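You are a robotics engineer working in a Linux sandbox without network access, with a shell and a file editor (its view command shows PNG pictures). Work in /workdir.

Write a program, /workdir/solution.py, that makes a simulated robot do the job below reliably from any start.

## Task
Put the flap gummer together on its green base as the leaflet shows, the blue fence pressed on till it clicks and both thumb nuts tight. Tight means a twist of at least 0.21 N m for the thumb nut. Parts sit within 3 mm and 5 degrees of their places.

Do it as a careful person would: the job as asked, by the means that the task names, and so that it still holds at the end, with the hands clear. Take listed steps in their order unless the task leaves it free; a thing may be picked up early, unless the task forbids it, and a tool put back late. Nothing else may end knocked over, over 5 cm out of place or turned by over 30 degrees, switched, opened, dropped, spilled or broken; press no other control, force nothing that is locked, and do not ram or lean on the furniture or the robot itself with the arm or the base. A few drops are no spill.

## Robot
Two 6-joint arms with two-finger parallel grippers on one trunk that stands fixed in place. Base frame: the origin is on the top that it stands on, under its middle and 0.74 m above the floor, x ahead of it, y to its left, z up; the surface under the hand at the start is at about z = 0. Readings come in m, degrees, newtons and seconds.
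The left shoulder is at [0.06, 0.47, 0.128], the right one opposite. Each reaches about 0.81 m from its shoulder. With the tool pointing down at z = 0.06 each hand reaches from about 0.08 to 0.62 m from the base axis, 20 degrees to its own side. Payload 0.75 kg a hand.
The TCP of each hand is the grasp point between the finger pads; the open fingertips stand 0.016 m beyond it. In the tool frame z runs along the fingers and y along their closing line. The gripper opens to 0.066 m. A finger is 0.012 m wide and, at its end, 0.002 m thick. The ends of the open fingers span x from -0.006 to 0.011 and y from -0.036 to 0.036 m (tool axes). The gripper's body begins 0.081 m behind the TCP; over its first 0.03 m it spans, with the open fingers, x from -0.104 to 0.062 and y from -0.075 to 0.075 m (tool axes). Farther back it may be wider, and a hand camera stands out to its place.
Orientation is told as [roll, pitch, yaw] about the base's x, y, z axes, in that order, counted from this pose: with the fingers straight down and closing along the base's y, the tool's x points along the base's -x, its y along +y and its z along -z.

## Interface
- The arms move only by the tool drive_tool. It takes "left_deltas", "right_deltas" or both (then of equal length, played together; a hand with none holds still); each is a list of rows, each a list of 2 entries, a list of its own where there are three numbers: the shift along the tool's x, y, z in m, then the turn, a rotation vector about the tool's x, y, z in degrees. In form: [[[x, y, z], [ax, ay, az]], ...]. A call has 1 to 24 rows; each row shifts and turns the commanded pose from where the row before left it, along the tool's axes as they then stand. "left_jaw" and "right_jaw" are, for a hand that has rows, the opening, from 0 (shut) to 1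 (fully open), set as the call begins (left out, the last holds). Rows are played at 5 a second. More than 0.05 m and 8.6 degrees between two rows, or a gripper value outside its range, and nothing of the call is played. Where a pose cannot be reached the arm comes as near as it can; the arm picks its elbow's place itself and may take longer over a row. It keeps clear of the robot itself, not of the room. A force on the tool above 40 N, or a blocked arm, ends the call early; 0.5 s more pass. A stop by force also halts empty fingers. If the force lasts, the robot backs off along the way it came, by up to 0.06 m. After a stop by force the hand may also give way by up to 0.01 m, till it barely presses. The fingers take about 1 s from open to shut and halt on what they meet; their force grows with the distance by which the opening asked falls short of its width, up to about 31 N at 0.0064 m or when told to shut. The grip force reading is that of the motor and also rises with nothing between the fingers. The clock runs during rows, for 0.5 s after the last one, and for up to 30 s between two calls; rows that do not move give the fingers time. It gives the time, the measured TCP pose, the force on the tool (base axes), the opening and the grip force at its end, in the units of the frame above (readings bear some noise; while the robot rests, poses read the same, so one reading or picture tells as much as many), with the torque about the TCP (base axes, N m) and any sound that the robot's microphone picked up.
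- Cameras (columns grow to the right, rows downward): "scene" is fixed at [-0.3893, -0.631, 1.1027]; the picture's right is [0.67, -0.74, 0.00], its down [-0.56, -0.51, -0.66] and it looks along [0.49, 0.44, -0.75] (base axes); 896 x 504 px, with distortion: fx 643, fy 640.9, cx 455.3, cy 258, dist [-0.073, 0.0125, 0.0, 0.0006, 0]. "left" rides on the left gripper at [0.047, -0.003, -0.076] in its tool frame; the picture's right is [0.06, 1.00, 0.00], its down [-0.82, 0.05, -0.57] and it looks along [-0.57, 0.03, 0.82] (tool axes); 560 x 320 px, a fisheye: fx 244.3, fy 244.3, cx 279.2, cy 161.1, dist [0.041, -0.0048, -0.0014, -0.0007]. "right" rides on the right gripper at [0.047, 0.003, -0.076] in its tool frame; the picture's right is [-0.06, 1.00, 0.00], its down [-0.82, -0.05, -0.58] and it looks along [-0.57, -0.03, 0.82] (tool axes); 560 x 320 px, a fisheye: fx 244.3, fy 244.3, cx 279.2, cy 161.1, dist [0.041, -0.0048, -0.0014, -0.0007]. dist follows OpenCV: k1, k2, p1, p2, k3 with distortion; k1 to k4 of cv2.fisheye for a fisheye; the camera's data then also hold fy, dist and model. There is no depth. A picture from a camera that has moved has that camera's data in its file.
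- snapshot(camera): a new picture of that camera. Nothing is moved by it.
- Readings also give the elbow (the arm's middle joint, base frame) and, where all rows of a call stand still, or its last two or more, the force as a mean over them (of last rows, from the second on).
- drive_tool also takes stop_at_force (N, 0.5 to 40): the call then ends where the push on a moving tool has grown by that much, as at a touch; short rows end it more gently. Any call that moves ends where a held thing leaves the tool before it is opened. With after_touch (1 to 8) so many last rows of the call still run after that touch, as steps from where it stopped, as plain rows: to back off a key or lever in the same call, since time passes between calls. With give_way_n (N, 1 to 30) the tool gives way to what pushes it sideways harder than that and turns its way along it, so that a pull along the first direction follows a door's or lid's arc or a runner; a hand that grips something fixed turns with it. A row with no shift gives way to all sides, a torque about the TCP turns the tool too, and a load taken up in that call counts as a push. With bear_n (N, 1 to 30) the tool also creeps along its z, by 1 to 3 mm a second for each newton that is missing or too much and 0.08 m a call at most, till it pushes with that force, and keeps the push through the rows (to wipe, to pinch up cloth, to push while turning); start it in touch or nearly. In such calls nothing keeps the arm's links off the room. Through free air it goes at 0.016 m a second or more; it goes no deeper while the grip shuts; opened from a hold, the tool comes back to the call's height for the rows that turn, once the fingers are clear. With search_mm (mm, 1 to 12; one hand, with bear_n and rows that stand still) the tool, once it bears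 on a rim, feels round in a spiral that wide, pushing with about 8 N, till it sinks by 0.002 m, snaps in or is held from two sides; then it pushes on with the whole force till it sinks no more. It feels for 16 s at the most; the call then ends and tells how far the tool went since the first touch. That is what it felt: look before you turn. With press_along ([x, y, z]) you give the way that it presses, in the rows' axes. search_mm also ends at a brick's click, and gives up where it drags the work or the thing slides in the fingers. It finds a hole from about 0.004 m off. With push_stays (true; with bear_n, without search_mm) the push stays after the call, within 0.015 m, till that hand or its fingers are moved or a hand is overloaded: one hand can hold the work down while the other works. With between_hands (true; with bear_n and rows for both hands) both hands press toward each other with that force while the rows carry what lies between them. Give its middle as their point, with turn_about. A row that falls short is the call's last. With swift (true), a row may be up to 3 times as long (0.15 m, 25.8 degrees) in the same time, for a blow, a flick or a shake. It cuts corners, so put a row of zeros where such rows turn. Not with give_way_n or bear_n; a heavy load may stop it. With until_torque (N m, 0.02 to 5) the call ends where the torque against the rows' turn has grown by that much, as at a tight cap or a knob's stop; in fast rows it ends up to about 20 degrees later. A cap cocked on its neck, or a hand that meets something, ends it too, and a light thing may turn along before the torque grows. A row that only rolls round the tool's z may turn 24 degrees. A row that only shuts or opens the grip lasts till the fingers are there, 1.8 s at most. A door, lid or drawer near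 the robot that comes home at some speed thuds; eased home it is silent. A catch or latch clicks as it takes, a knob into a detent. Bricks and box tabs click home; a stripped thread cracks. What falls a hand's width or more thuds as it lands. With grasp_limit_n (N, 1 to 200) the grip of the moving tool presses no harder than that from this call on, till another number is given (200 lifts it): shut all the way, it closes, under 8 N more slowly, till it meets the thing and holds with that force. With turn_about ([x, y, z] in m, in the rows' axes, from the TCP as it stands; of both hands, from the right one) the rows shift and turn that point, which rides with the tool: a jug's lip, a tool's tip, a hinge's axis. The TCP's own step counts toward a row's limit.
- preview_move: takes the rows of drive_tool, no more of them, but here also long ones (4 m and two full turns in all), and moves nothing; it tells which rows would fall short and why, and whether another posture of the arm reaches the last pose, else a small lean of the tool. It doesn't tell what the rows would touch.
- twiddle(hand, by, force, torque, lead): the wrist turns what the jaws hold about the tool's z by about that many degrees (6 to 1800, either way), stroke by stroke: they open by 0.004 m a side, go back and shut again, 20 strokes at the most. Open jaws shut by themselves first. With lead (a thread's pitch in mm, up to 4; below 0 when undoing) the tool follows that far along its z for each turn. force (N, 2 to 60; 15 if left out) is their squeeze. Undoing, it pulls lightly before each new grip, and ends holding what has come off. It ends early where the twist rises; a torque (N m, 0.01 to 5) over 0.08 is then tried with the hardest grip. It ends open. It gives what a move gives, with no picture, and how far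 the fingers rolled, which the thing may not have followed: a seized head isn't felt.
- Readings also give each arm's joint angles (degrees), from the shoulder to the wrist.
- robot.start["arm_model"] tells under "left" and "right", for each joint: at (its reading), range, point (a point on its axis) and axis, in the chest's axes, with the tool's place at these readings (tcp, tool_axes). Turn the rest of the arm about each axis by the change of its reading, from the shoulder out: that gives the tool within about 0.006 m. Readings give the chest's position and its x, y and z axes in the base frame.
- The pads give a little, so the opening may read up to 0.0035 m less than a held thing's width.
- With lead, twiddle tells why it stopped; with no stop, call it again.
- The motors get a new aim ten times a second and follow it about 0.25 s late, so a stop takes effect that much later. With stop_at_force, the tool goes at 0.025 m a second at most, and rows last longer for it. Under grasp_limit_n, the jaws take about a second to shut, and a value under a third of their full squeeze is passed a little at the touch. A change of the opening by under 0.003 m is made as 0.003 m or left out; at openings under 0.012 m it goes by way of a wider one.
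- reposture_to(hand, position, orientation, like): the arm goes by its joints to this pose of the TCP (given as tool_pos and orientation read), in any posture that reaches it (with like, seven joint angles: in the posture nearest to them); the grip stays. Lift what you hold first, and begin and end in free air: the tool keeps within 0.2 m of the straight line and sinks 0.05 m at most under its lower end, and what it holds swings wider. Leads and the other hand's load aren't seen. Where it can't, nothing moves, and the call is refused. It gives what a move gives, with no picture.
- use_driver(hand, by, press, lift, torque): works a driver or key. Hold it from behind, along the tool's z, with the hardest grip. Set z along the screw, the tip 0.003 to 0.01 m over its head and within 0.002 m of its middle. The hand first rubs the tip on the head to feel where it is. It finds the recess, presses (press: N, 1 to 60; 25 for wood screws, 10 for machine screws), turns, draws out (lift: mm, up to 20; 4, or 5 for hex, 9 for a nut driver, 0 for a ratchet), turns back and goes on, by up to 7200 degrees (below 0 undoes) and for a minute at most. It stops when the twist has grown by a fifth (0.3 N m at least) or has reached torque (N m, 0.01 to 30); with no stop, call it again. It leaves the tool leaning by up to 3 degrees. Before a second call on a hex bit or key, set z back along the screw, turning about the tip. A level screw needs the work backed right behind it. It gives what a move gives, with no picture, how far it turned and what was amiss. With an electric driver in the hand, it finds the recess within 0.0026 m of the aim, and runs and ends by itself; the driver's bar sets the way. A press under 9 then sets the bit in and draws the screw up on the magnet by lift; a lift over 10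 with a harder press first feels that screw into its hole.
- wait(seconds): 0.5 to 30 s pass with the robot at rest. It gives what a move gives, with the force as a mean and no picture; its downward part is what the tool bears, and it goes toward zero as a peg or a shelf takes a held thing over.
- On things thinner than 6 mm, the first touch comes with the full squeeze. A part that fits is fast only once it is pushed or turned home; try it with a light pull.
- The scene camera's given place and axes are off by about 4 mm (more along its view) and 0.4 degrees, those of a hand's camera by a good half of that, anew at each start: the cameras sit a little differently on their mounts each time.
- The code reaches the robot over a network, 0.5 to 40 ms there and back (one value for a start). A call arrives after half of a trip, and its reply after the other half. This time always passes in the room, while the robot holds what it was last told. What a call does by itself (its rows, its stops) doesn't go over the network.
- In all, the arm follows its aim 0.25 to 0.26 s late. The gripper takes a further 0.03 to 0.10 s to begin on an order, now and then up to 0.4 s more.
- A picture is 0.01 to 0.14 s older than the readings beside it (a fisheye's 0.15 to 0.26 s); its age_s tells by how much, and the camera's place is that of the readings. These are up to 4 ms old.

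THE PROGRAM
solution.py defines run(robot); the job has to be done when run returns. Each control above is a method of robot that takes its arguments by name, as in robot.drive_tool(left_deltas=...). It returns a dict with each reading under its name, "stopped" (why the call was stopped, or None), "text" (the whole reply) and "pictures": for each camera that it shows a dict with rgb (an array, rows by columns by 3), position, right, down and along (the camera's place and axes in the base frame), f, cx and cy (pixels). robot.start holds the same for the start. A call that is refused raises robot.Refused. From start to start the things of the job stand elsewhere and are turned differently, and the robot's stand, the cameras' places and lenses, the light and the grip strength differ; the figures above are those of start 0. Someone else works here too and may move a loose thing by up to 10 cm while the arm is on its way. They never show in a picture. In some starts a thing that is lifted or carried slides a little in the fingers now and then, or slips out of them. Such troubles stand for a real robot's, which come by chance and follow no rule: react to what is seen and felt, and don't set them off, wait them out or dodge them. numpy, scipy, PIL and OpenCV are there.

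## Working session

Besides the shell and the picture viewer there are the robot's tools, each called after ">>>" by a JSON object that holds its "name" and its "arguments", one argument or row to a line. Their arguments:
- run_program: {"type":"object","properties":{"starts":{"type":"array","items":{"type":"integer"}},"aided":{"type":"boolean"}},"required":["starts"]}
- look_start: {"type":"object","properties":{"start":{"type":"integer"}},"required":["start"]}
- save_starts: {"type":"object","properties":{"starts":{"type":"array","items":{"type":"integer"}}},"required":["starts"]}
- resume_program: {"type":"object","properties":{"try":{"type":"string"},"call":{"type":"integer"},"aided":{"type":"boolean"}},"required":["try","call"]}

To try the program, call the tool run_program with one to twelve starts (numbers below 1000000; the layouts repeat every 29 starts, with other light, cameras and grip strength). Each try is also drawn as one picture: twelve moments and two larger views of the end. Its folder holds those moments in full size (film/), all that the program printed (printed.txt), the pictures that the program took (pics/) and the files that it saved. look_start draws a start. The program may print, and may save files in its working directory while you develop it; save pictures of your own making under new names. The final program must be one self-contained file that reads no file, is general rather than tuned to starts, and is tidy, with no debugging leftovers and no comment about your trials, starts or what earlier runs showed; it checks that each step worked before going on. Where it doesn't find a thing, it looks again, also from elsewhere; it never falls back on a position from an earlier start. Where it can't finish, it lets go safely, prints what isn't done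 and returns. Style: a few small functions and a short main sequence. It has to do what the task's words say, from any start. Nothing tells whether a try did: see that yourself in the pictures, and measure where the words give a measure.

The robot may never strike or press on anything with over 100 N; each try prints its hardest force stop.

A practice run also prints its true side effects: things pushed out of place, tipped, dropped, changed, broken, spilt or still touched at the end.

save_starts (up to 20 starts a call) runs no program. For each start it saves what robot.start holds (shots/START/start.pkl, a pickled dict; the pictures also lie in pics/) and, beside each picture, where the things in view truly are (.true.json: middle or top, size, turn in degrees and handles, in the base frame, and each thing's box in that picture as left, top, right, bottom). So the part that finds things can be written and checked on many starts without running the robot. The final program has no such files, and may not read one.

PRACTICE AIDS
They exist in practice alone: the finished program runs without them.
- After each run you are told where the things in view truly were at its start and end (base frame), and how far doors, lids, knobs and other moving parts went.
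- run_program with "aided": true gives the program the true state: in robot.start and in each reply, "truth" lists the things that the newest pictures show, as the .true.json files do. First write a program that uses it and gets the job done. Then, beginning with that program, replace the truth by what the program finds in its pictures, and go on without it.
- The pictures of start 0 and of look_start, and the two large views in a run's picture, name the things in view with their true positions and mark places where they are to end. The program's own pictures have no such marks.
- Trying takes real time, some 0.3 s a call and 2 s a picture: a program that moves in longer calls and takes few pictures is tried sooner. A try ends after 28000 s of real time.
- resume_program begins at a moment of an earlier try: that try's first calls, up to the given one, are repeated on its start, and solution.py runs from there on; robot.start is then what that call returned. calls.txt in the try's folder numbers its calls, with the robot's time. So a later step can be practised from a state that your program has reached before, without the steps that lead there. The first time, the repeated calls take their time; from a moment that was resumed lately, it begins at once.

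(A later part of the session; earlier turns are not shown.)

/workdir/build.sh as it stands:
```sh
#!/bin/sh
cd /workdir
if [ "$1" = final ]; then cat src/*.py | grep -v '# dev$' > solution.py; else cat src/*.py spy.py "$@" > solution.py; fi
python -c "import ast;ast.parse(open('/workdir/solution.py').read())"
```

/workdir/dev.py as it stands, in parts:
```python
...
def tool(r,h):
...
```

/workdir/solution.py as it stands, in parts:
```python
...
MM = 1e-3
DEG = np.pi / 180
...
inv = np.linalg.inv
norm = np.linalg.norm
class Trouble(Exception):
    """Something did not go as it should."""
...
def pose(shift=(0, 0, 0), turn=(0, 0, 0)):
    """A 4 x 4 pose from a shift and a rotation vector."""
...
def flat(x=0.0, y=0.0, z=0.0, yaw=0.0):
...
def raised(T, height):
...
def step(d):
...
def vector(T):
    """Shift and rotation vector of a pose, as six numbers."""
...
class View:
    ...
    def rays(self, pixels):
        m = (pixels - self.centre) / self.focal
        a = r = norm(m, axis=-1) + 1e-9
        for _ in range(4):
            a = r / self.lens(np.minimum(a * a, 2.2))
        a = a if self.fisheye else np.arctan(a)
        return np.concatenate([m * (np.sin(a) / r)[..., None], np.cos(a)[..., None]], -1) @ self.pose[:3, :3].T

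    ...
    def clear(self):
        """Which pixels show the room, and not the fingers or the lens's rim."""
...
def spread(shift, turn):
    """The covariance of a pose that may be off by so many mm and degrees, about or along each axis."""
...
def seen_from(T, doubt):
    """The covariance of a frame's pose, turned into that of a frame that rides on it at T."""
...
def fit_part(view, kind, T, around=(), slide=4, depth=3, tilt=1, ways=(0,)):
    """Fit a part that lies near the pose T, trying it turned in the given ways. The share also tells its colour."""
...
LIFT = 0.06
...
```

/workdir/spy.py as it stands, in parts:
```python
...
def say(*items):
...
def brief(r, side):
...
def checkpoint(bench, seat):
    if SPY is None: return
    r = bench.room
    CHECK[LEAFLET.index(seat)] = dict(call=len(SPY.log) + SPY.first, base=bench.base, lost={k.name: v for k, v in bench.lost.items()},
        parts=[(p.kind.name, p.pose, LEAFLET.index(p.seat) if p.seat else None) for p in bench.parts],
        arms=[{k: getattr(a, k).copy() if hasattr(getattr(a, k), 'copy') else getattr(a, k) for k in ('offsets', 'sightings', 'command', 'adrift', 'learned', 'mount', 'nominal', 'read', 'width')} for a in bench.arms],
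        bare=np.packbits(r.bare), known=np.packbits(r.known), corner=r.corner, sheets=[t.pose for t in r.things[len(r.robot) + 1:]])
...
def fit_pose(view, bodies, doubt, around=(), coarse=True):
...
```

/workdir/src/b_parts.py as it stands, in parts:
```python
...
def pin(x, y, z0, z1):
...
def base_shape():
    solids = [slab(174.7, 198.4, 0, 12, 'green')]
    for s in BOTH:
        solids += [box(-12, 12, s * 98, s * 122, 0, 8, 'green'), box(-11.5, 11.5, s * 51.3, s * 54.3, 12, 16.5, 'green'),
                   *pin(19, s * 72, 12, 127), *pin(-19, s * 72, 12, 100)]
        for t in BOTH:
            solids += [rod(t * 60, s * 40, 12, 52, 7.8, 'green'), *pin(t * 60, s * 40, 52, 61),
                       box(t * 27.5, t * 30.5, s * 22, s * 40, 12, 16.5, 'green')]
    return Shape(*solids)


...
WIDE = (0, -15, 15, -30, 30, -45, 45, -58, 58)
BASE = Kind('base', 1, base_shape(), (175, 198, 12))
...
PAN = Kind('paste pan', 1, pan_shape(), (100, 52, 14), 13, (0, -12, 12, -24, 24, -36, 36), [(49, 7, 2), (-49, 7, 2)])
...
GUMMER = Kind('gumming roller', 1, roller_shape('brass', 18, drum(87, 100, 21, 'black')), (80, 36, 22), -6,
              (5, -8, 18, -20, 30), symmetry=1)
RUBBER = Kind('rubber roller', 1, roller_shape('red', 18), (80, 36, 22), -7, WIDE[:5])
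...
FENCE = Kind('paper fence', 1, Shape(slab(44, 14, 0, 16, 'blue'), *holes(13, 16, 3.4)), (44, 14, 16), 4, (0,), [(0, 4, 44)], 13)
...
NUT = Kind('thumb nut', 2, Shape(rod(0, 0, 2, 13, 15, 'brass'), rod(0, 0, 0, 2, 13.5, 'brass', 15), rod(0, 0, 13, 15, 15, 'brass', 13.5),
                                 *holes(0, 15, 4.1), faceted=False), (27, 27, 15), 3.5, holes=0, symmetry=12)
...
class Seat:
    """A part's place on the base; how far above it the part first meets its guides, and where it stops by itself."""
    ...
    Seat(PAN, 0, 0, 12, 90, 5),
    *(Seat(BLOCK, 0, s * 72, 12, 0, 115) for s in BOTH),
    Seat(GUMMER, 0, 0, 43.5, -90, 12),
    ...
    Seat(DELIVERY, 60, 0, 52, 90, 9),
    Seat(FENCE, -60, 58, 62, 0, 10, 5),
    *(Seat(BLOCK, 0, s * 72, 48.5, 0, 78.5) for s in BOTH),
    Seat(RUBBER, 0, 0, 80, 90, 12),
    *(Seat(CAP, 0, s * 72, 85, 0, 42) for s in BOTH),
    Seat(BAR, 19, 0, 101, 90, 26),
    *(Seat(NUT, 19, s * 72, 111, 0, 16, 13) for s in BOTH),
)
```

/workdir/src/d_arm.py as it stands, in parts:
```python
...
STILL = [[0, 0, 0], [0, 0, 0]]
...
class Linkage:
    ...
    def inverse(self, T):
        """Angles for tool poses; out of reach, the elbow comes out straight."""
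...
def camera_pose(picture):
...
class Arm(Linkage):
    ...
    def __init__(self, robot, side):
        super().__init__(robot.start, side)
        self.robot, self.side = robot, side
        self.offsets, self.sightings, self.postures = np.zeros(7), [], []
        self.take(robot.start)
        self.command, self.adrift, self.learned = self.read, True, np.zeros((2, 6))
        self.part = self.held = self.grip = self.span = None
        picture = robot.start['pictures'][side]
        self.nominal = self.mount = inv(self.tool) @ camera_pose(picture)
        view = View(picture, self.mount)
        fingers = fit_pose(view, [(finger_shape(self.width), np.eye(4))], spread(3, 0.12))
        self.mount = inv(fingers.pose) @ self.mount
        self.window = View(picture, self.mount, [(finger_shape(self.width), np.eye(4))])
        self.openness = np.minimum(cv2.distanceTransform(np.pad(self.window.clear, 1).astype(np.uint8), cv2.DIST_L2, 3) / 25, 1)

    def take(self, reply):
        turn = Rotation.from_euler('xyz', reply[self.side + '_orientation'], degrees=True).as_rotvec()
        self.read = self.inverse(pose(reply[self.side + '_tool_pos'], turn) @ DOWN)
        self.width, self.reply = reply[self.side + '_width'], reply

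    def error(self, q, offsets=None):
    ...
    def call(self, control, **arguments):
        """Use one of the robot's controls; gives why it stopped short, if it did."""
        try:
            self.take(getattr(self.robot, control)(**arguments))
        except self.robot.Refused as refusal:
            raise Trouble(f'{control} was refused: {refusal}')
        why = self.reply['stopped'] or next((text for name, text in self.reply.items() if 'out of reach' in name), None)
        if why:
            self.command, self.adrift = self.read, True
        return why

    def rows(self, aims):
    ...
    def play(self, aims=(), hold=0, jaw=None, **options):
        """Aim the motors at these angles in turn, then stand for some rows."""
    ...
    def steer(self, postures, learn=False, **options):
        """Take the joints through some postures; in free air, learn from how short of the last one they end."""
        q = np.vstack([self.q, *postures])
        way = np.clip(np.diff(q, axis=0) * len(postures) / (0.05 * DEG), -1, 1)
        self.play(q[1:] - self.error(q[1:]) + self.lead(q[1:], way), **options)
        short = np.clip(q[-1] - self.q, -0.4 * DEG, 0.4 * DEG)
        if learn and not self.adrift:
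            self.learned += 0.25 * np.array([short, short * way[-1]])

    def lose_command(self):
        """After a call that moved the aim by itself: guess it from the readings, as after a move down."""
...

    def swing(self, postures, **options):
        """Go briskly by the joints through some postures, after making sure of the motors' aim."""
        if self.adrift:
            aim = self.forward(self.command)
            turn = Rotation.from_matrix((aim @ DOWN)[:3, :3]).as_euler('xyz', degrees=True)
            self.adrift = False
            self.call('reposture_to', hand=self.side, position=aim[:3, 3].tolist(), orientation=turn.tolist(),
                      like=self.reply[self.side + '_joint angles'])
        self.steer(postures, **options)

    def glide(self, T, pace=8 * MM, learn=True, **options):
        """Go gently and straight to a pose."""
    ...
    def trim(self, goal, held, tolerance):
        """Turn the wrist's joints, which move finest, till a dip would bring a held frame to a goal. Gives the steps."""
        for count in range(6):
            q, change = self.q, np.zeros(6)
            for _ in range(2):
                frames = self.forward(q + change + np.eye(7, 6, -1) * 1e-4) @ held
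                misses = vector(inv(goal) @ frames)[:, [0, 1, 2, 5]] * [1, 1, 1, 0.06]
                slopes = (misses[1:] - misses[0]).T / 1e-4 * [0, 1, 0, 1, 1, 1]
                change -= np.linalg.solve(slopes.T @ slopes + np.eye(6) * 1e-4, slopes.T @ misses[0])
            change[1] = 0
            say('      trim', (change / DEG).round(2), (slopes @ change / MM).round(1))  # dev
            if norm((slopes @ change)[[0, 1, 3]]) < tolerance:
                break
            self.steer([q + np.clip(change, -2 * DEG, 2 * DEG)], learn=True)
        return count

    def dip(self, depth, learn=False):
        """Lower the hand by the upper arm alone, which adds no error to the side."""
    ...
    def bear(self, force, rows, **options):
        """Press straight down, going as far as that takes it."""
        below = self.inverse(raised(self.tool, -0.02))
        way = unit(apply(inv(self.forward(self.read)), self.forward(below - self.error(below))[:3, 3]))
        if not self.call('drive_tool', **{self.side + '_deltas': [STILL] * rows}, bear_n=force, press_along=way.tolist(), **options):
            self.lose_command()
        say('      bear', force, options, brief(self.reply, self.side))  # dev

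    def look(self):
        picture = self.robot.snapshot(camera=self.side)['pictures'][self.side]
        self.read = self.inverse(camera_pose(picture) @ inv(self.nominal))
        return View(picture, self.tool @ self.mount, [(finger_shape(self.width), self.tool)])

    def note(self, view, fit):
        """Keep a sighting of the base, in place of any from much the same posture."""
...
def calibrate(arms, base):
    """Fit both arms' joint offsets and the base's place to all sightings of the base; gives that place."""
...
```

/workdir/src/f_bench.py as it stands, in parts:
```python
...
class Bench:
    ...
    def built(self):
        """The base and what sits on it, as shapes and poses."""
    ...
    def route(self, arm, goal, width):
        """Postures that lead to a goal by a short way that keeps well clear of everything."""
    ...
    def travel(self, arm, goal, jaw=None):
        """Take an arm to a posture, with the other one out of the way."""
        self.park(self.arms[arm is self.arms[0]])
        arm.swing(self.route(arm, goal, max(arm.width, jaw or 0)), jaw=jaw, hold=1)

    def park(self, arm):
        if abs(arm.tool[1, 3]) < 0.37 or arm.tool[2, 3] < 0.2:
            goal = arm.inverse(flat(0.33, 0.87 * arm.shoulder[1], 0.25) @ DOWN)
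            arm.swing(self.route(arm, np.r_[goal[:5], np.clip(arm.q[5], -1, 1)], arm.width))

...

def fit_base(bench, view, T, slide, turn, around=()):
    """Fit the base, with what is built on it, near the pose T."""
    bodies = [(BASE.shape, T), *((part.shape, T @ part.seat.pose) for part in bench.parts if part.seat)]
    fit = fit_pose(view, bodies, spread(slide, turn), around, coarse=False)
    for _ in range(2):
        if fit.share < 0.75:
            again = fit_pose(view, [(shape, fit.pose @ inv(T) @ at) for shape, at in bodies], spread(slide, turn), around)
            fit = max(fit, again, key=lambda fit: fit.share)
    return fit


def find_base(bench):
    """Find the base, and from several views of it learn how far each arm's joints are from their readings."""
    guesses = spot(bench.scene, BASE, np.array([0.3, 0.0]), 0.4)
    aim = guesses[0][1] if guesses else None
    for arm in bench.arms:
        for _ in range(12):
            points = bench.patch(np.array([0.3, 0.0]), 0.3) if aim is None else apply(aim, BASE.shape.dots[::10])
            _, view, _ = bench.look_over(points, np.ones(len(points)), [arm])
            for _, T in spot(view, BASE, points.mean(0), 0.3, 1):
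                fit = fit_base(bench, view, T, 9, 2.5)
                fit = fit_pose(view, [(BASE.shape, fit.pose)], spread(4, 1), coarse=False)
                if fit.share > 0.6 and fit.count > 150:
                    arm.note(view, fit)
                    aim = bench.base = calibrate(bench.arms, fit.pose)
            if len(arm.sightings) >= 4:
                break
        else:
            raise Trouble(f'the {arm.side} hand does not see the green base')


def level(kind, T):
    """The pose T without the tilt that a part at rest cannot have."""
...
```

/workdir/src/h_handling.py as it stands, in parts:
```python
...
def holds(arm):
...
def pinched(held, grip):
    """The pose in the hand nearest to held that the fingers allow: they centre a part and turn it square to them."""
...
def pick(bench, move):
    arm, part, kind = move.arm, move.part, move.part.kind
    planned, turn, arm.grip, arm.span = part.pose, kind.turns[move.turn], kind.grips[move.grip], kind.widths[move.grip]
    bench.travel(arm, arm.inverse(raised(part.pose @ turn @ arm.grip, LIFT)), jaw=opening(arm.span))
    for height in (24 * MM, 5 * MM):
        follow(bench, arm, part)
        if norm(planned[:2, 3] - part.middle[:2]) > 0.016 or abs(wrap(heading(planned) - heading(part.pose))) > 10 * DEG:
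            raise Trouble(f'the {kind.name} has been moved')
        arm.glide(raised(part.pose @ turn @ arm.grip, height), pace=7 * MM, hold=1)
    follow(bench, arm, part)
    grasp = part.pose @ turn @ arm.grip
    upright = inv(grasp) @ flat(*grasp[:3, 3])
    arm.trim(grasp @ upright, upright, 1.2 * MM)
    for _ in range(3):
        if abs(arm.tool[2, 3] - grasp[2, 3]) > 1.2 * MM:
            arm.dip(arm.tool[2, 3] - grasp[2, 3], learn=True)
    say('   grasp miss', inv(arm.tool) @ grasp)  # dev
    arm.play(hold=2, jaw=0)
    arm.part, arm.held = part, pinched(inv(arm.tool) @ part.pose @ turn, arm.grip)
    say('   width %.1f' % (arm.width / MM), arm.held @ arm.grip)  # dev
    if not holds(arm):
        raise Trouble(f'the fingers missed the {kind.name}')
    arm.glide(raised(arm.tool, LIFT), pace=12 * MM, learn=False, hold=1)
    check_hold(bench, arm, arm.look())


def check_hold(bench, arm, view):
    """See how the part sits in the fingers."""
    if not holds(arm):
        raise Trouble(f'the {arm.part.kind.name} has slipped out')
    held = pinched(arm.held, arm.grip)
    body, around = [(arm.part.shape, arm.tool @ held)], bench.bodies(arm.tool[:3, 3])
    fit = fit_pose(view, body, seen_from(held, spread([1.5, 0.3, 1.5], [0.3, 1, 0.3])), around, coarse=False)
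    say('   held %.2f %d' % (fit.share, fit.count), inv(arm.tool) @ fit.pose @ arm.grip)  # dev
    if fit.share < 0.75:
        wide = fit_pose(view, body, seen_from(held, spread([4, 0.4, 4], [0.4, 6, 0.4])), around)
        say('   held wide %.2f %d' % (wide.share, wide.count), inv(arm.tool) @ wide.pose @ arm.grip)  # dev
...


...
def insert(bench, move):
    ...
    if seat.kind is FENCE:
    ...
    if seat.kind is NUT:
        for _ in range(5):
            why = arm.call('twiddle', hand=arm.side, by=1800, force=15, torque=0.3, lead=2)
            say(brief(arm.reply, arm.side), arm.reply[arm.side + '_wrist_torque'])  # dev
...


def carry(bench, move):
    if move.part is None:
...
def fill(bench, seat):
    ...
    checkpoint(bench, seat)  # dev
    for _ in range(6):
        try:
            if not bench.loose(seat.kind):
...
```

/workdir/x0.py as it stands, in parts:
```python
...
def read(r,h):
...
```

View /workdir/v/a.png

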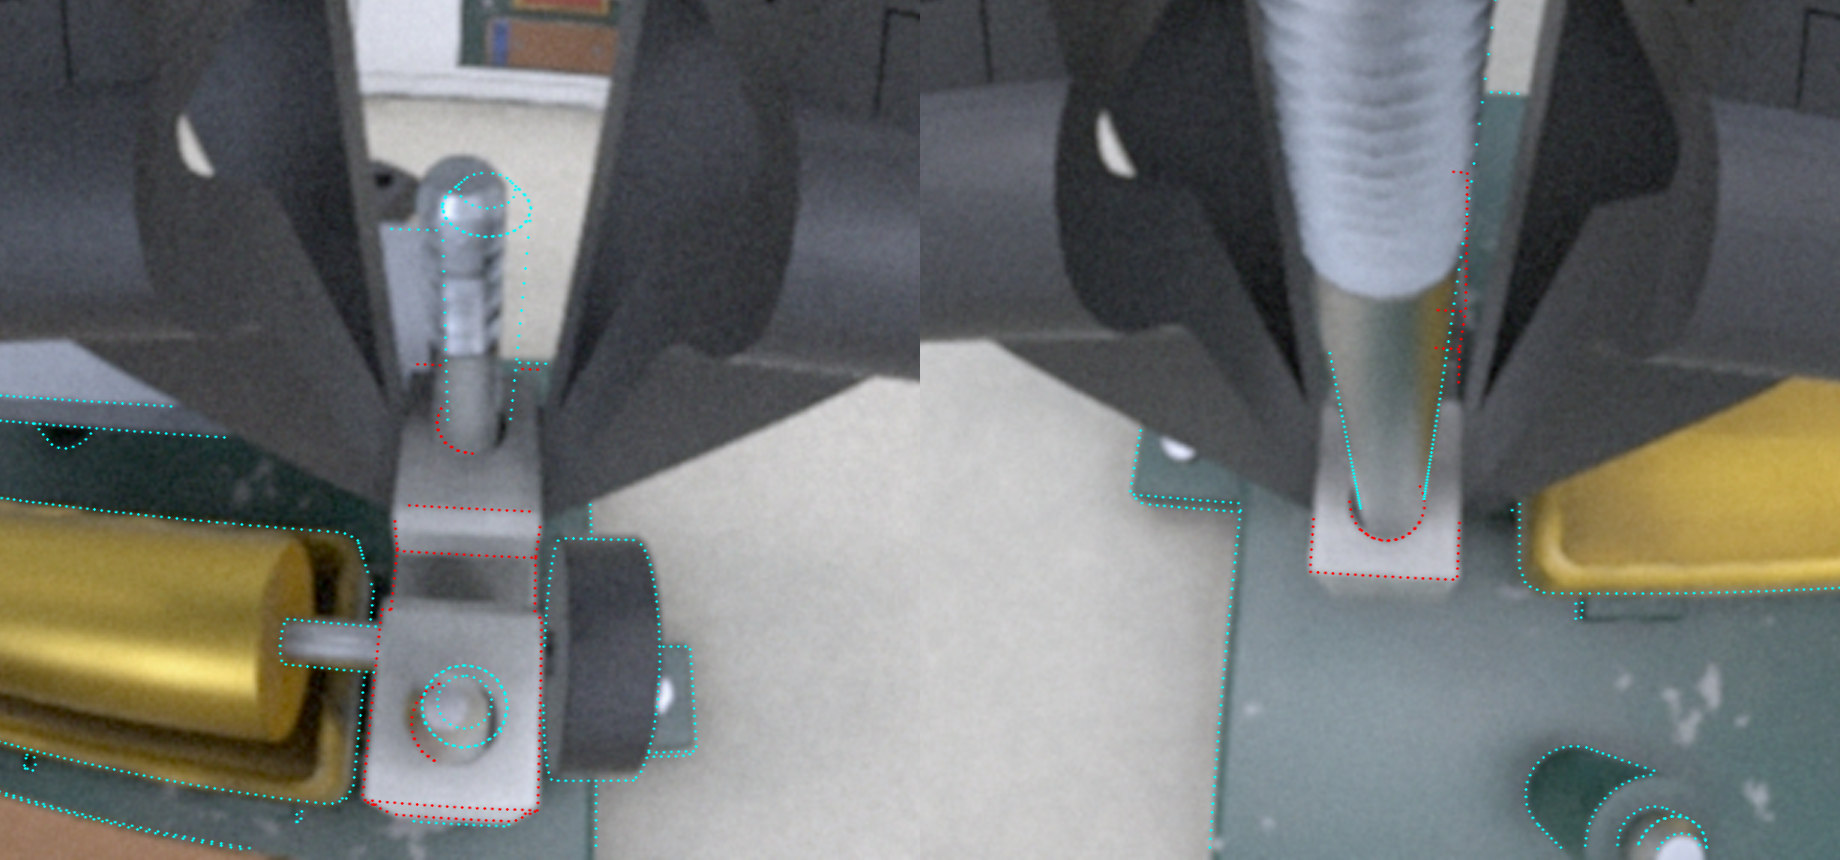

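```bash
cd /workdir && cp -r src src_old3 && python - <<'E'
import re
def sub(path, old, new):
    s=open(path).read(); assert s.count(old)==1,(path,old,s.count(old)); open(path,'w').write(s.replace(old,new))
b='src/b_parts.py'
sub(b,"*pin(19, s * 72, 12, 127)","*pin(19, s * 72, 12, 129)")
sub(b,"12, 0, 115)","12, 0, 117)"); sub(b,"48.5, 0, 78.5)","48.5, 0, 80.5)"); sub(b,"85, 0, 42)","85, 0, 44)"); sub(b,"101, 90, 26)","101, 90, 28)"); sub(b,"111, 0, 16, 13)","111, 0, 18, 14)")
sub(b,"Seat(FENCE, -60, 58, 62, 0, 10, 5)","Seat(FENCE, -60, 58, 62, 0, 10, 3)")
d='src/d_arm.py'
sub(d,"""        self.part = self.held = self.grip = self.span = None
""","""        self.part = self.held = self.grip = self.span = None
        self.sounds = []
""")
sub(d,"""        self.width, self.reply = reply[self.side + '_width'], reply
""","""        self.width, self.push, self.reply = reply[self.side + '_width'], reply[self.side + '_contact_force'][2], reply
""")
sub(d,"""        why = self.reply['stopped'] or next((text for name, text in self.reply.items() if 'out of reach' in name), None)
        if why:
            self.command, self.adrift = self.read, True
        return why
""","""        self.sounds.append(self.reply.get('heard') or '')
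        why = self.reply['stopped'] or next((text for name, text in self.reply.items() if 'out of reach' in name), None)
        if why:
            self.lose_command()
        return why
""")
sub(d,"""            self.command, self.adrift = self.read, True
            raise Trouble(f'the {self.side} arm did not get""","""            self.lose_command()
            raise Trouble(f'the {self.side} arm did not get""")
sub(d,"""            self.learned += 0.25 * np.array([short, short * way[-1]])
""","""            self.learned = np.clip(self.learned + 0.15 * np.array([short, short * way[-1]]), -0.5 * DEG, 0.5 * DEG)
""")
sub(d,'''    def swing(self, postures, **options):
        """Go briskly by the joints through some postures, after making sure of the motors' aim."""
        if self.adrift:''','''    def find_command(self):
        """In free air: make sure of the motors' aim by setting it anew."""
        if self.adrift:''')
sub(d,"""                      like=self.reply[self.side + '_joint angles'])
        self.steer(postures, **options)
""","""                      like=self.reply[self.side + '_joint angles'])
""")
sub(d,"""        for count in range(6):
            q, change = self.q, np.zeros(6)""","""        for _ in range(5):
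            q, change = self.q, np.zeros(6)""")
sub(d,""" to a goal. Gives the steps.\"\"\"""",""" to a goal.\"\"\"""")
sub(d,"""            self.steer([q + np.clip(change, -2 * DEG, 2 * DEG)], learn=True)
        return count
""","""            self.steer([q + np.clip(change, -2 * DEG, 2 * DEG)], learn=True, hold=1)
""")
sub(d,"""        if not self.call('drive_tool', **{self.side + '_deltas': [STILL] * rows}, bear_n=force, press_along=way.tolist(), **options):
            self.lose_command()
""","""        self.call('drive_tool', **{self.side + '_deltas': [STILL] * rows}, bear_n=force, press_along=way.tolist(), **options)
        self.lose_command()
""")
sub(d,"""        self.read = self.inverse(camera_pose(picture) @ inv(self.nominal))
""","")
sub(d,"self.nominal = self.mount = ","self.mount = ")
f='src/f_bench.py'
sub(f,"""        arm.swing(self.route(arm, goal, max(arm.width, jaw or 0)), jaw=jaw, hold=1)
""","""        self.swing(arm, goal, jaw)

    def swing(self, arm, goal, jaw=None):
        arm.find_command()
        arm.steer(self.route(arm, goal, max(arm.width, jaw or 0)), jaw=jaw, hold=1)
""")
sub(f,"arm.swing(self.route(arm, np.r_[goal[:5], np.clip(arm.q[5], -1, 1)], arm.width))","self.swing(arm, np.r_[goal[:5], np.clip(arm.q[5], -1, 1)])")
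sub(f,'''def fit_base(bench, view, T, slide, turn, around=()):
    """Fit the base, with what is built on it, near the pose T."""
    bodies = [(BASE.shape, T), *((part.shape, T @ part.seat.pose) for part in bench.parts if part.seat)]
    fit = fit_pose(view, bodies, spread(slide, turn), around, coarse=False)
    for _ in range(2):
        if fit.share < 0.75:
            again = fit_pose(view, [(shape, fit.pose @ inv(T) @ at) for shape, at in bodies], spread(slide, turn), around)
''','''def fit_base(bench, view, T, doubt, around=()):
    """Fit the base near the pose T, with those parts on it that have no play."""
    bodies, around = [(BASE.shape, T)], list(around)
    for part in bench.parts:
        if part.seat:
            (around if part.kind in (PAN, GUMMER, RUBBER) else bodies).append((part.shape, T @ part.seat.pose))
    fit = fit_pose(view, bodies, doubt, around, coarse=False)
    for _ in range(2):
        if fit.share < 0.72:
            again = fit_pose(view, [(shape, fit.pose @ inv(T) @ at) for shape, at in bodies], doubt, around)
''')
sub(f,"fit_base(bench, view, T, 9, 2.5)","fit_base(bench, view, T, spread(9, 2.5))")
sub('spy.py',"'mount', 'nominal', 'read'","'mount', 'read'")
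E
python - <<'E'
s=open('/workdir/src/h_handling.py').read()
a=s.index('def check_hold'); b=s.index('def carry')
s=s[:a]+'''def check_hold(bench, arm, view, doubt=0.6):
    """See how the part sits in the fingers; it may have slid."""
    if not holds(arm):
        raise Trouble(f'the {arm.part.kind.name} has slipped out')
    held = pinched(arm.held, arm.grip)
    body, around = [(arm.part.shape, arm.tool @ held)], bench.bodies(arm.tool[:3, 3])
    fit = fit_pose(view, body, seen_from(held, spread([doubt, 0.3, doubt], [0.3, doubt, 0.3])), around, coarse=False)
    say('   held %.2f %d' % (fit.share, fit.count), inv(arm.tool) @ fit.pose @ arm.grip)  # dev
    if fit.share < 0.75:
        wide = fit_pose(view, body, seen_from(held, spread([4, 0.4, 4], [0.4, 6, 0.4])), around)
        if wide.share > fit.share + 0.12 and wide.count > 1.2 * fit.count:
            say('   held WIDE %.2f %d' % (wide.share, wide.count), inv(arm.tool) @ wide.pose @ arm.grip)  # dev
            fit = wide
    arm.held = inv(arm.tool) @ fit.pose


def release(arm, rise):
    """Open the fingers a little and draw them straight up."""
    part = arm.part
    part.pose, arm.part = level(part.kind, arm.tool @ arm.held), None
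    arm.steer([arm.q], hold=2, jaw=arm.span + 9 * MM)
    top = raised(arm.tool, rise)
    arm.glide(raised(arm.tool, 0.02), pace=5 * MM, learn=False)
    arm.glide(top, pace=15 * MM, learn=False, hold=1)


def height(arm, goal):
    """How high the held part is over a goal."""
    return (inv(goal) @ arm.tool @ arm.held)[2, 3]


def lower(arm, goal, force):
    """Take the held part straight down toward a goal, till it bears on something."""
    aim = height(arm, goal)
    while arm.push < force and aim > -10 * MM:
        aim = max(aim - 12 * MM, min(aim - 2.5 * MM, -1 * MM))
        arm.glide(raised(goal @ inv(arm.held), aim), pace=4.5 * MM, learn=False)
        say('   lowered %.0f' % (aim / MM), inv(goal) @ arm.tool @ arm.held, brief(arm.reply, arm.side))  # dev


def put_down(bench, arm, goal):
    bench.travel(arm, arm.inverse(raised(goal @ inv(arm.held), LIFT)))
    check_hold(bench, arm, arm.look())
    arm.glide(raised(goal @ inv(arm.held), 10 * MM))
    lower(arm, raised(goal, 1.5 * MM), 5)
    release(arm, LIFT)


def view_of_base(bench, arm, view, base, around):
    fit = fit_base(bench, view, base, seen_from(inv(arm.tool) @ base, spread(2, 0.25)), around)
    say('   base %.2f %d' % (fit.share, fit.count), inv(base) @ fit.pose)  # dev
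    return fit


def line_up(bench, arm, entry, base):
    """Bring the held part just over the pose entry on the base; gives the base's pose as seen from there."""
    for _ in range(5):
        view = arm.look()
        check_hold(bench, arm, view)
        fit = view_of_base(bench, arm, view, base, [(arm.part.shape, arm.tool @ arm.held)])
        if fit.share < 0.45:
            raise Trouble('the base does not show as it should')
        base = fit.pose
        miss = vector(inv(base @ entry) @ arm.tool @ arm.held)
        say('  over entry', step(miss))  # dev
        if 1.5 * MM < miss[2] < 9 * MM and norm(miss[:2]) < 4 * MM and norm(miss[3:5]) < 1.6 * DEG:
            break
        arm.glide(raised(base @ entry @ inv(arm.held), max(5 * MM, 0.15 * miss[2])), pace=6 * MM, hold=1)
    arm.trim(base @ entry, arm.held, 0.9 * MM)
    return base


def slide_home(bench, arm, goal):
    """Slide the held part down its guides, feeling for the way where it catches. Gives whether it got there."""
    for catches in range(5):
        lower(arm, goal, 7)
        if height(arm, goal) < (1.4 + 0.4 * catches) * MM:
            return True
        if catches % 2 == 0 and height(arm, goal) > 3.5 * MM:
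            arm.bear(6, 4, search_mm=3)
        else:
            aside = flat(yaw=2.4 * catches)[:3, 0] * 1.2 * MM
            arm.glide(pose(aside) @ raised(goal @ inv(arm.held), height(arm, goal) + 4 * MM), learn=False)
            arm.dip(7 * MM)
        say('  caught', catches, inv(goal) @ arm.tool @ arm.held, brief(arm.reply, arm.side))  # dev
    return False


def engage(bench, arm, seat, place):
    """Set the held part on its guides and slide it down them; gives the base's pose as seen from there."""
    base, entry = bench.base, raised(place, seat.entry)
    for _ in range(3):
        base = line_up(bench, arm, entry, base)
        arm.dip(height(arm, base @ entry) + min(6 * MM, seat.entry - seat.stop))
        say('  dipped', inv(base @ entry) @ arm.tool @ arm.held, brief(arm.reply, arm.side))  # dev
        if slide_home(bench, arm, base @ raised(place, seat.stop)):
            return base
        arm.glide(raised(base @ entry @ inv(arm.held), 20 * MM), pace=5 * MM, learn=False)
        arm.find_command()
        arm.play(hold=1)
    raise Trouble(f'the {seat.kind.name} does not go onto its guides')


def press_fence(arm):
    """Press the fence till it clicks, no harder than that takes: it overhangs the board's posts."""
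    for force in (8, 10, 12, 15, 18):
        if 'snap' not in ' '.join(arm.sounds):
            arm.bear(force, 8)
    if 'snap' not in ' '.join(arm.sounds):
        raise Trouble('the paper fence does not click')


def tighten(arm, goal):
    for _ in range(7):
        why = arm.call('twiddle', hand=arm.side, by=1800, force=15, torque=0.3, lead=1.25)
        say(brief(arm.reply, arm.side), arm.reply[arm.side + '_wrist_torque'], [t for t in arm.reply.get('truth', []) if 'nut' in t['name']])  # dev
        say('  turned', inv(goal) @ arm.tool @ arm.held)  # dev
        arm.look()  # dev
        if why or height(arm, goal) < -3 * MM:
            break
    arm.lose_command()


def insert(bench, move):
    arm, seat, place = move.arm, move.seat, inv(bench.base) @ move.goal
    bench.travel(arm, arm.inverse(raised(move.goal @ inv(arm.held), seat.hover)))
    arm.sounds.clear()
    base = engage(bench, arm, seat, place)
    if seat.kind is FENCE:
        press_fence(arm)
    if seat.kind is NUT:
        tighten(arm, base @ place)
    release(arm, seat.hover)
    view = arm.look()
    fit = view_of_base(bench, arm, view, bench.base, [(seat.kind.shape, bench.base @ seat.pose)])
    seen = fit_part(view, seat.kind, fit.pose @ seat.pose, [(shape, fit.pose @ inv(bench.base) @ T) for shape, T in bench.built()], 2, 2, 2)
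    say('  check base %.2f part %.2f %.2f %d' % (fit.share, seen.share, seen.colour, seen.count), inv(fit.pose @ seat.pose) @ seen.pose)  # dev
    move.part.seat = seat
    if fit.share > 0.7:
        arm.note(view, fit)
        bench.base = calibrate(bench.arms, bench.base)


'''+s[b:]
s=s.replace("check_hold(bench, arm, arm.look())\n\n\ndef check_hold","check_hold(bench, arm, arm.look(), 1.5)\n\n\ndef check_hold")
s=s.replace("    for _ in range(6):\n        try:","    for _ in range(4):\n        try:")
open('/workdir/src/h_handling.py','w').write(s)
E
sed -i "s/^G={}/G={'say':lambda *a:0,'brief':lambda *a:0,'checkpoint':lambda *a:0}/" dev.py
./build.sh && python -m pyflakes solution.py 2>/dev/null | head; grep -n 'swing\|nominal' src/*.py spy.py simplan.py | head -20
```

```text
src/f_bench.py:84:        self.swing(arm, goal, jaw)
src/f_bench.py:86:    def swing(self, arm, goal, jaw=None):
src/f_bench.py:93:            self.swing(arm, np.r_[goal[:5], np.clip(arm.q[5], -1, 1)])
```

```bash
cd /workdir && cat > xnut.py <<'E'
_slide_home=slide_home
def slide_home(bench, arm, goal):
    if arm.part.kind is not NUT: return _slide_home(bench, arm, goal)
    lower(arm, goal, 7); arm.play(hold=1); arm.look()
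    say([t for t in arm.reply.get('truth', []) if 'nut' in t['name']])
    if height(arm, goal) > 1.4*MM:
        arm.bear(6, 4, search_mm=3); say('searched', inv(goal) @ arm.tool @ arm.held); arm.look()
    return True
E
./build.sh xnut.py
```

```text
(no output)
```

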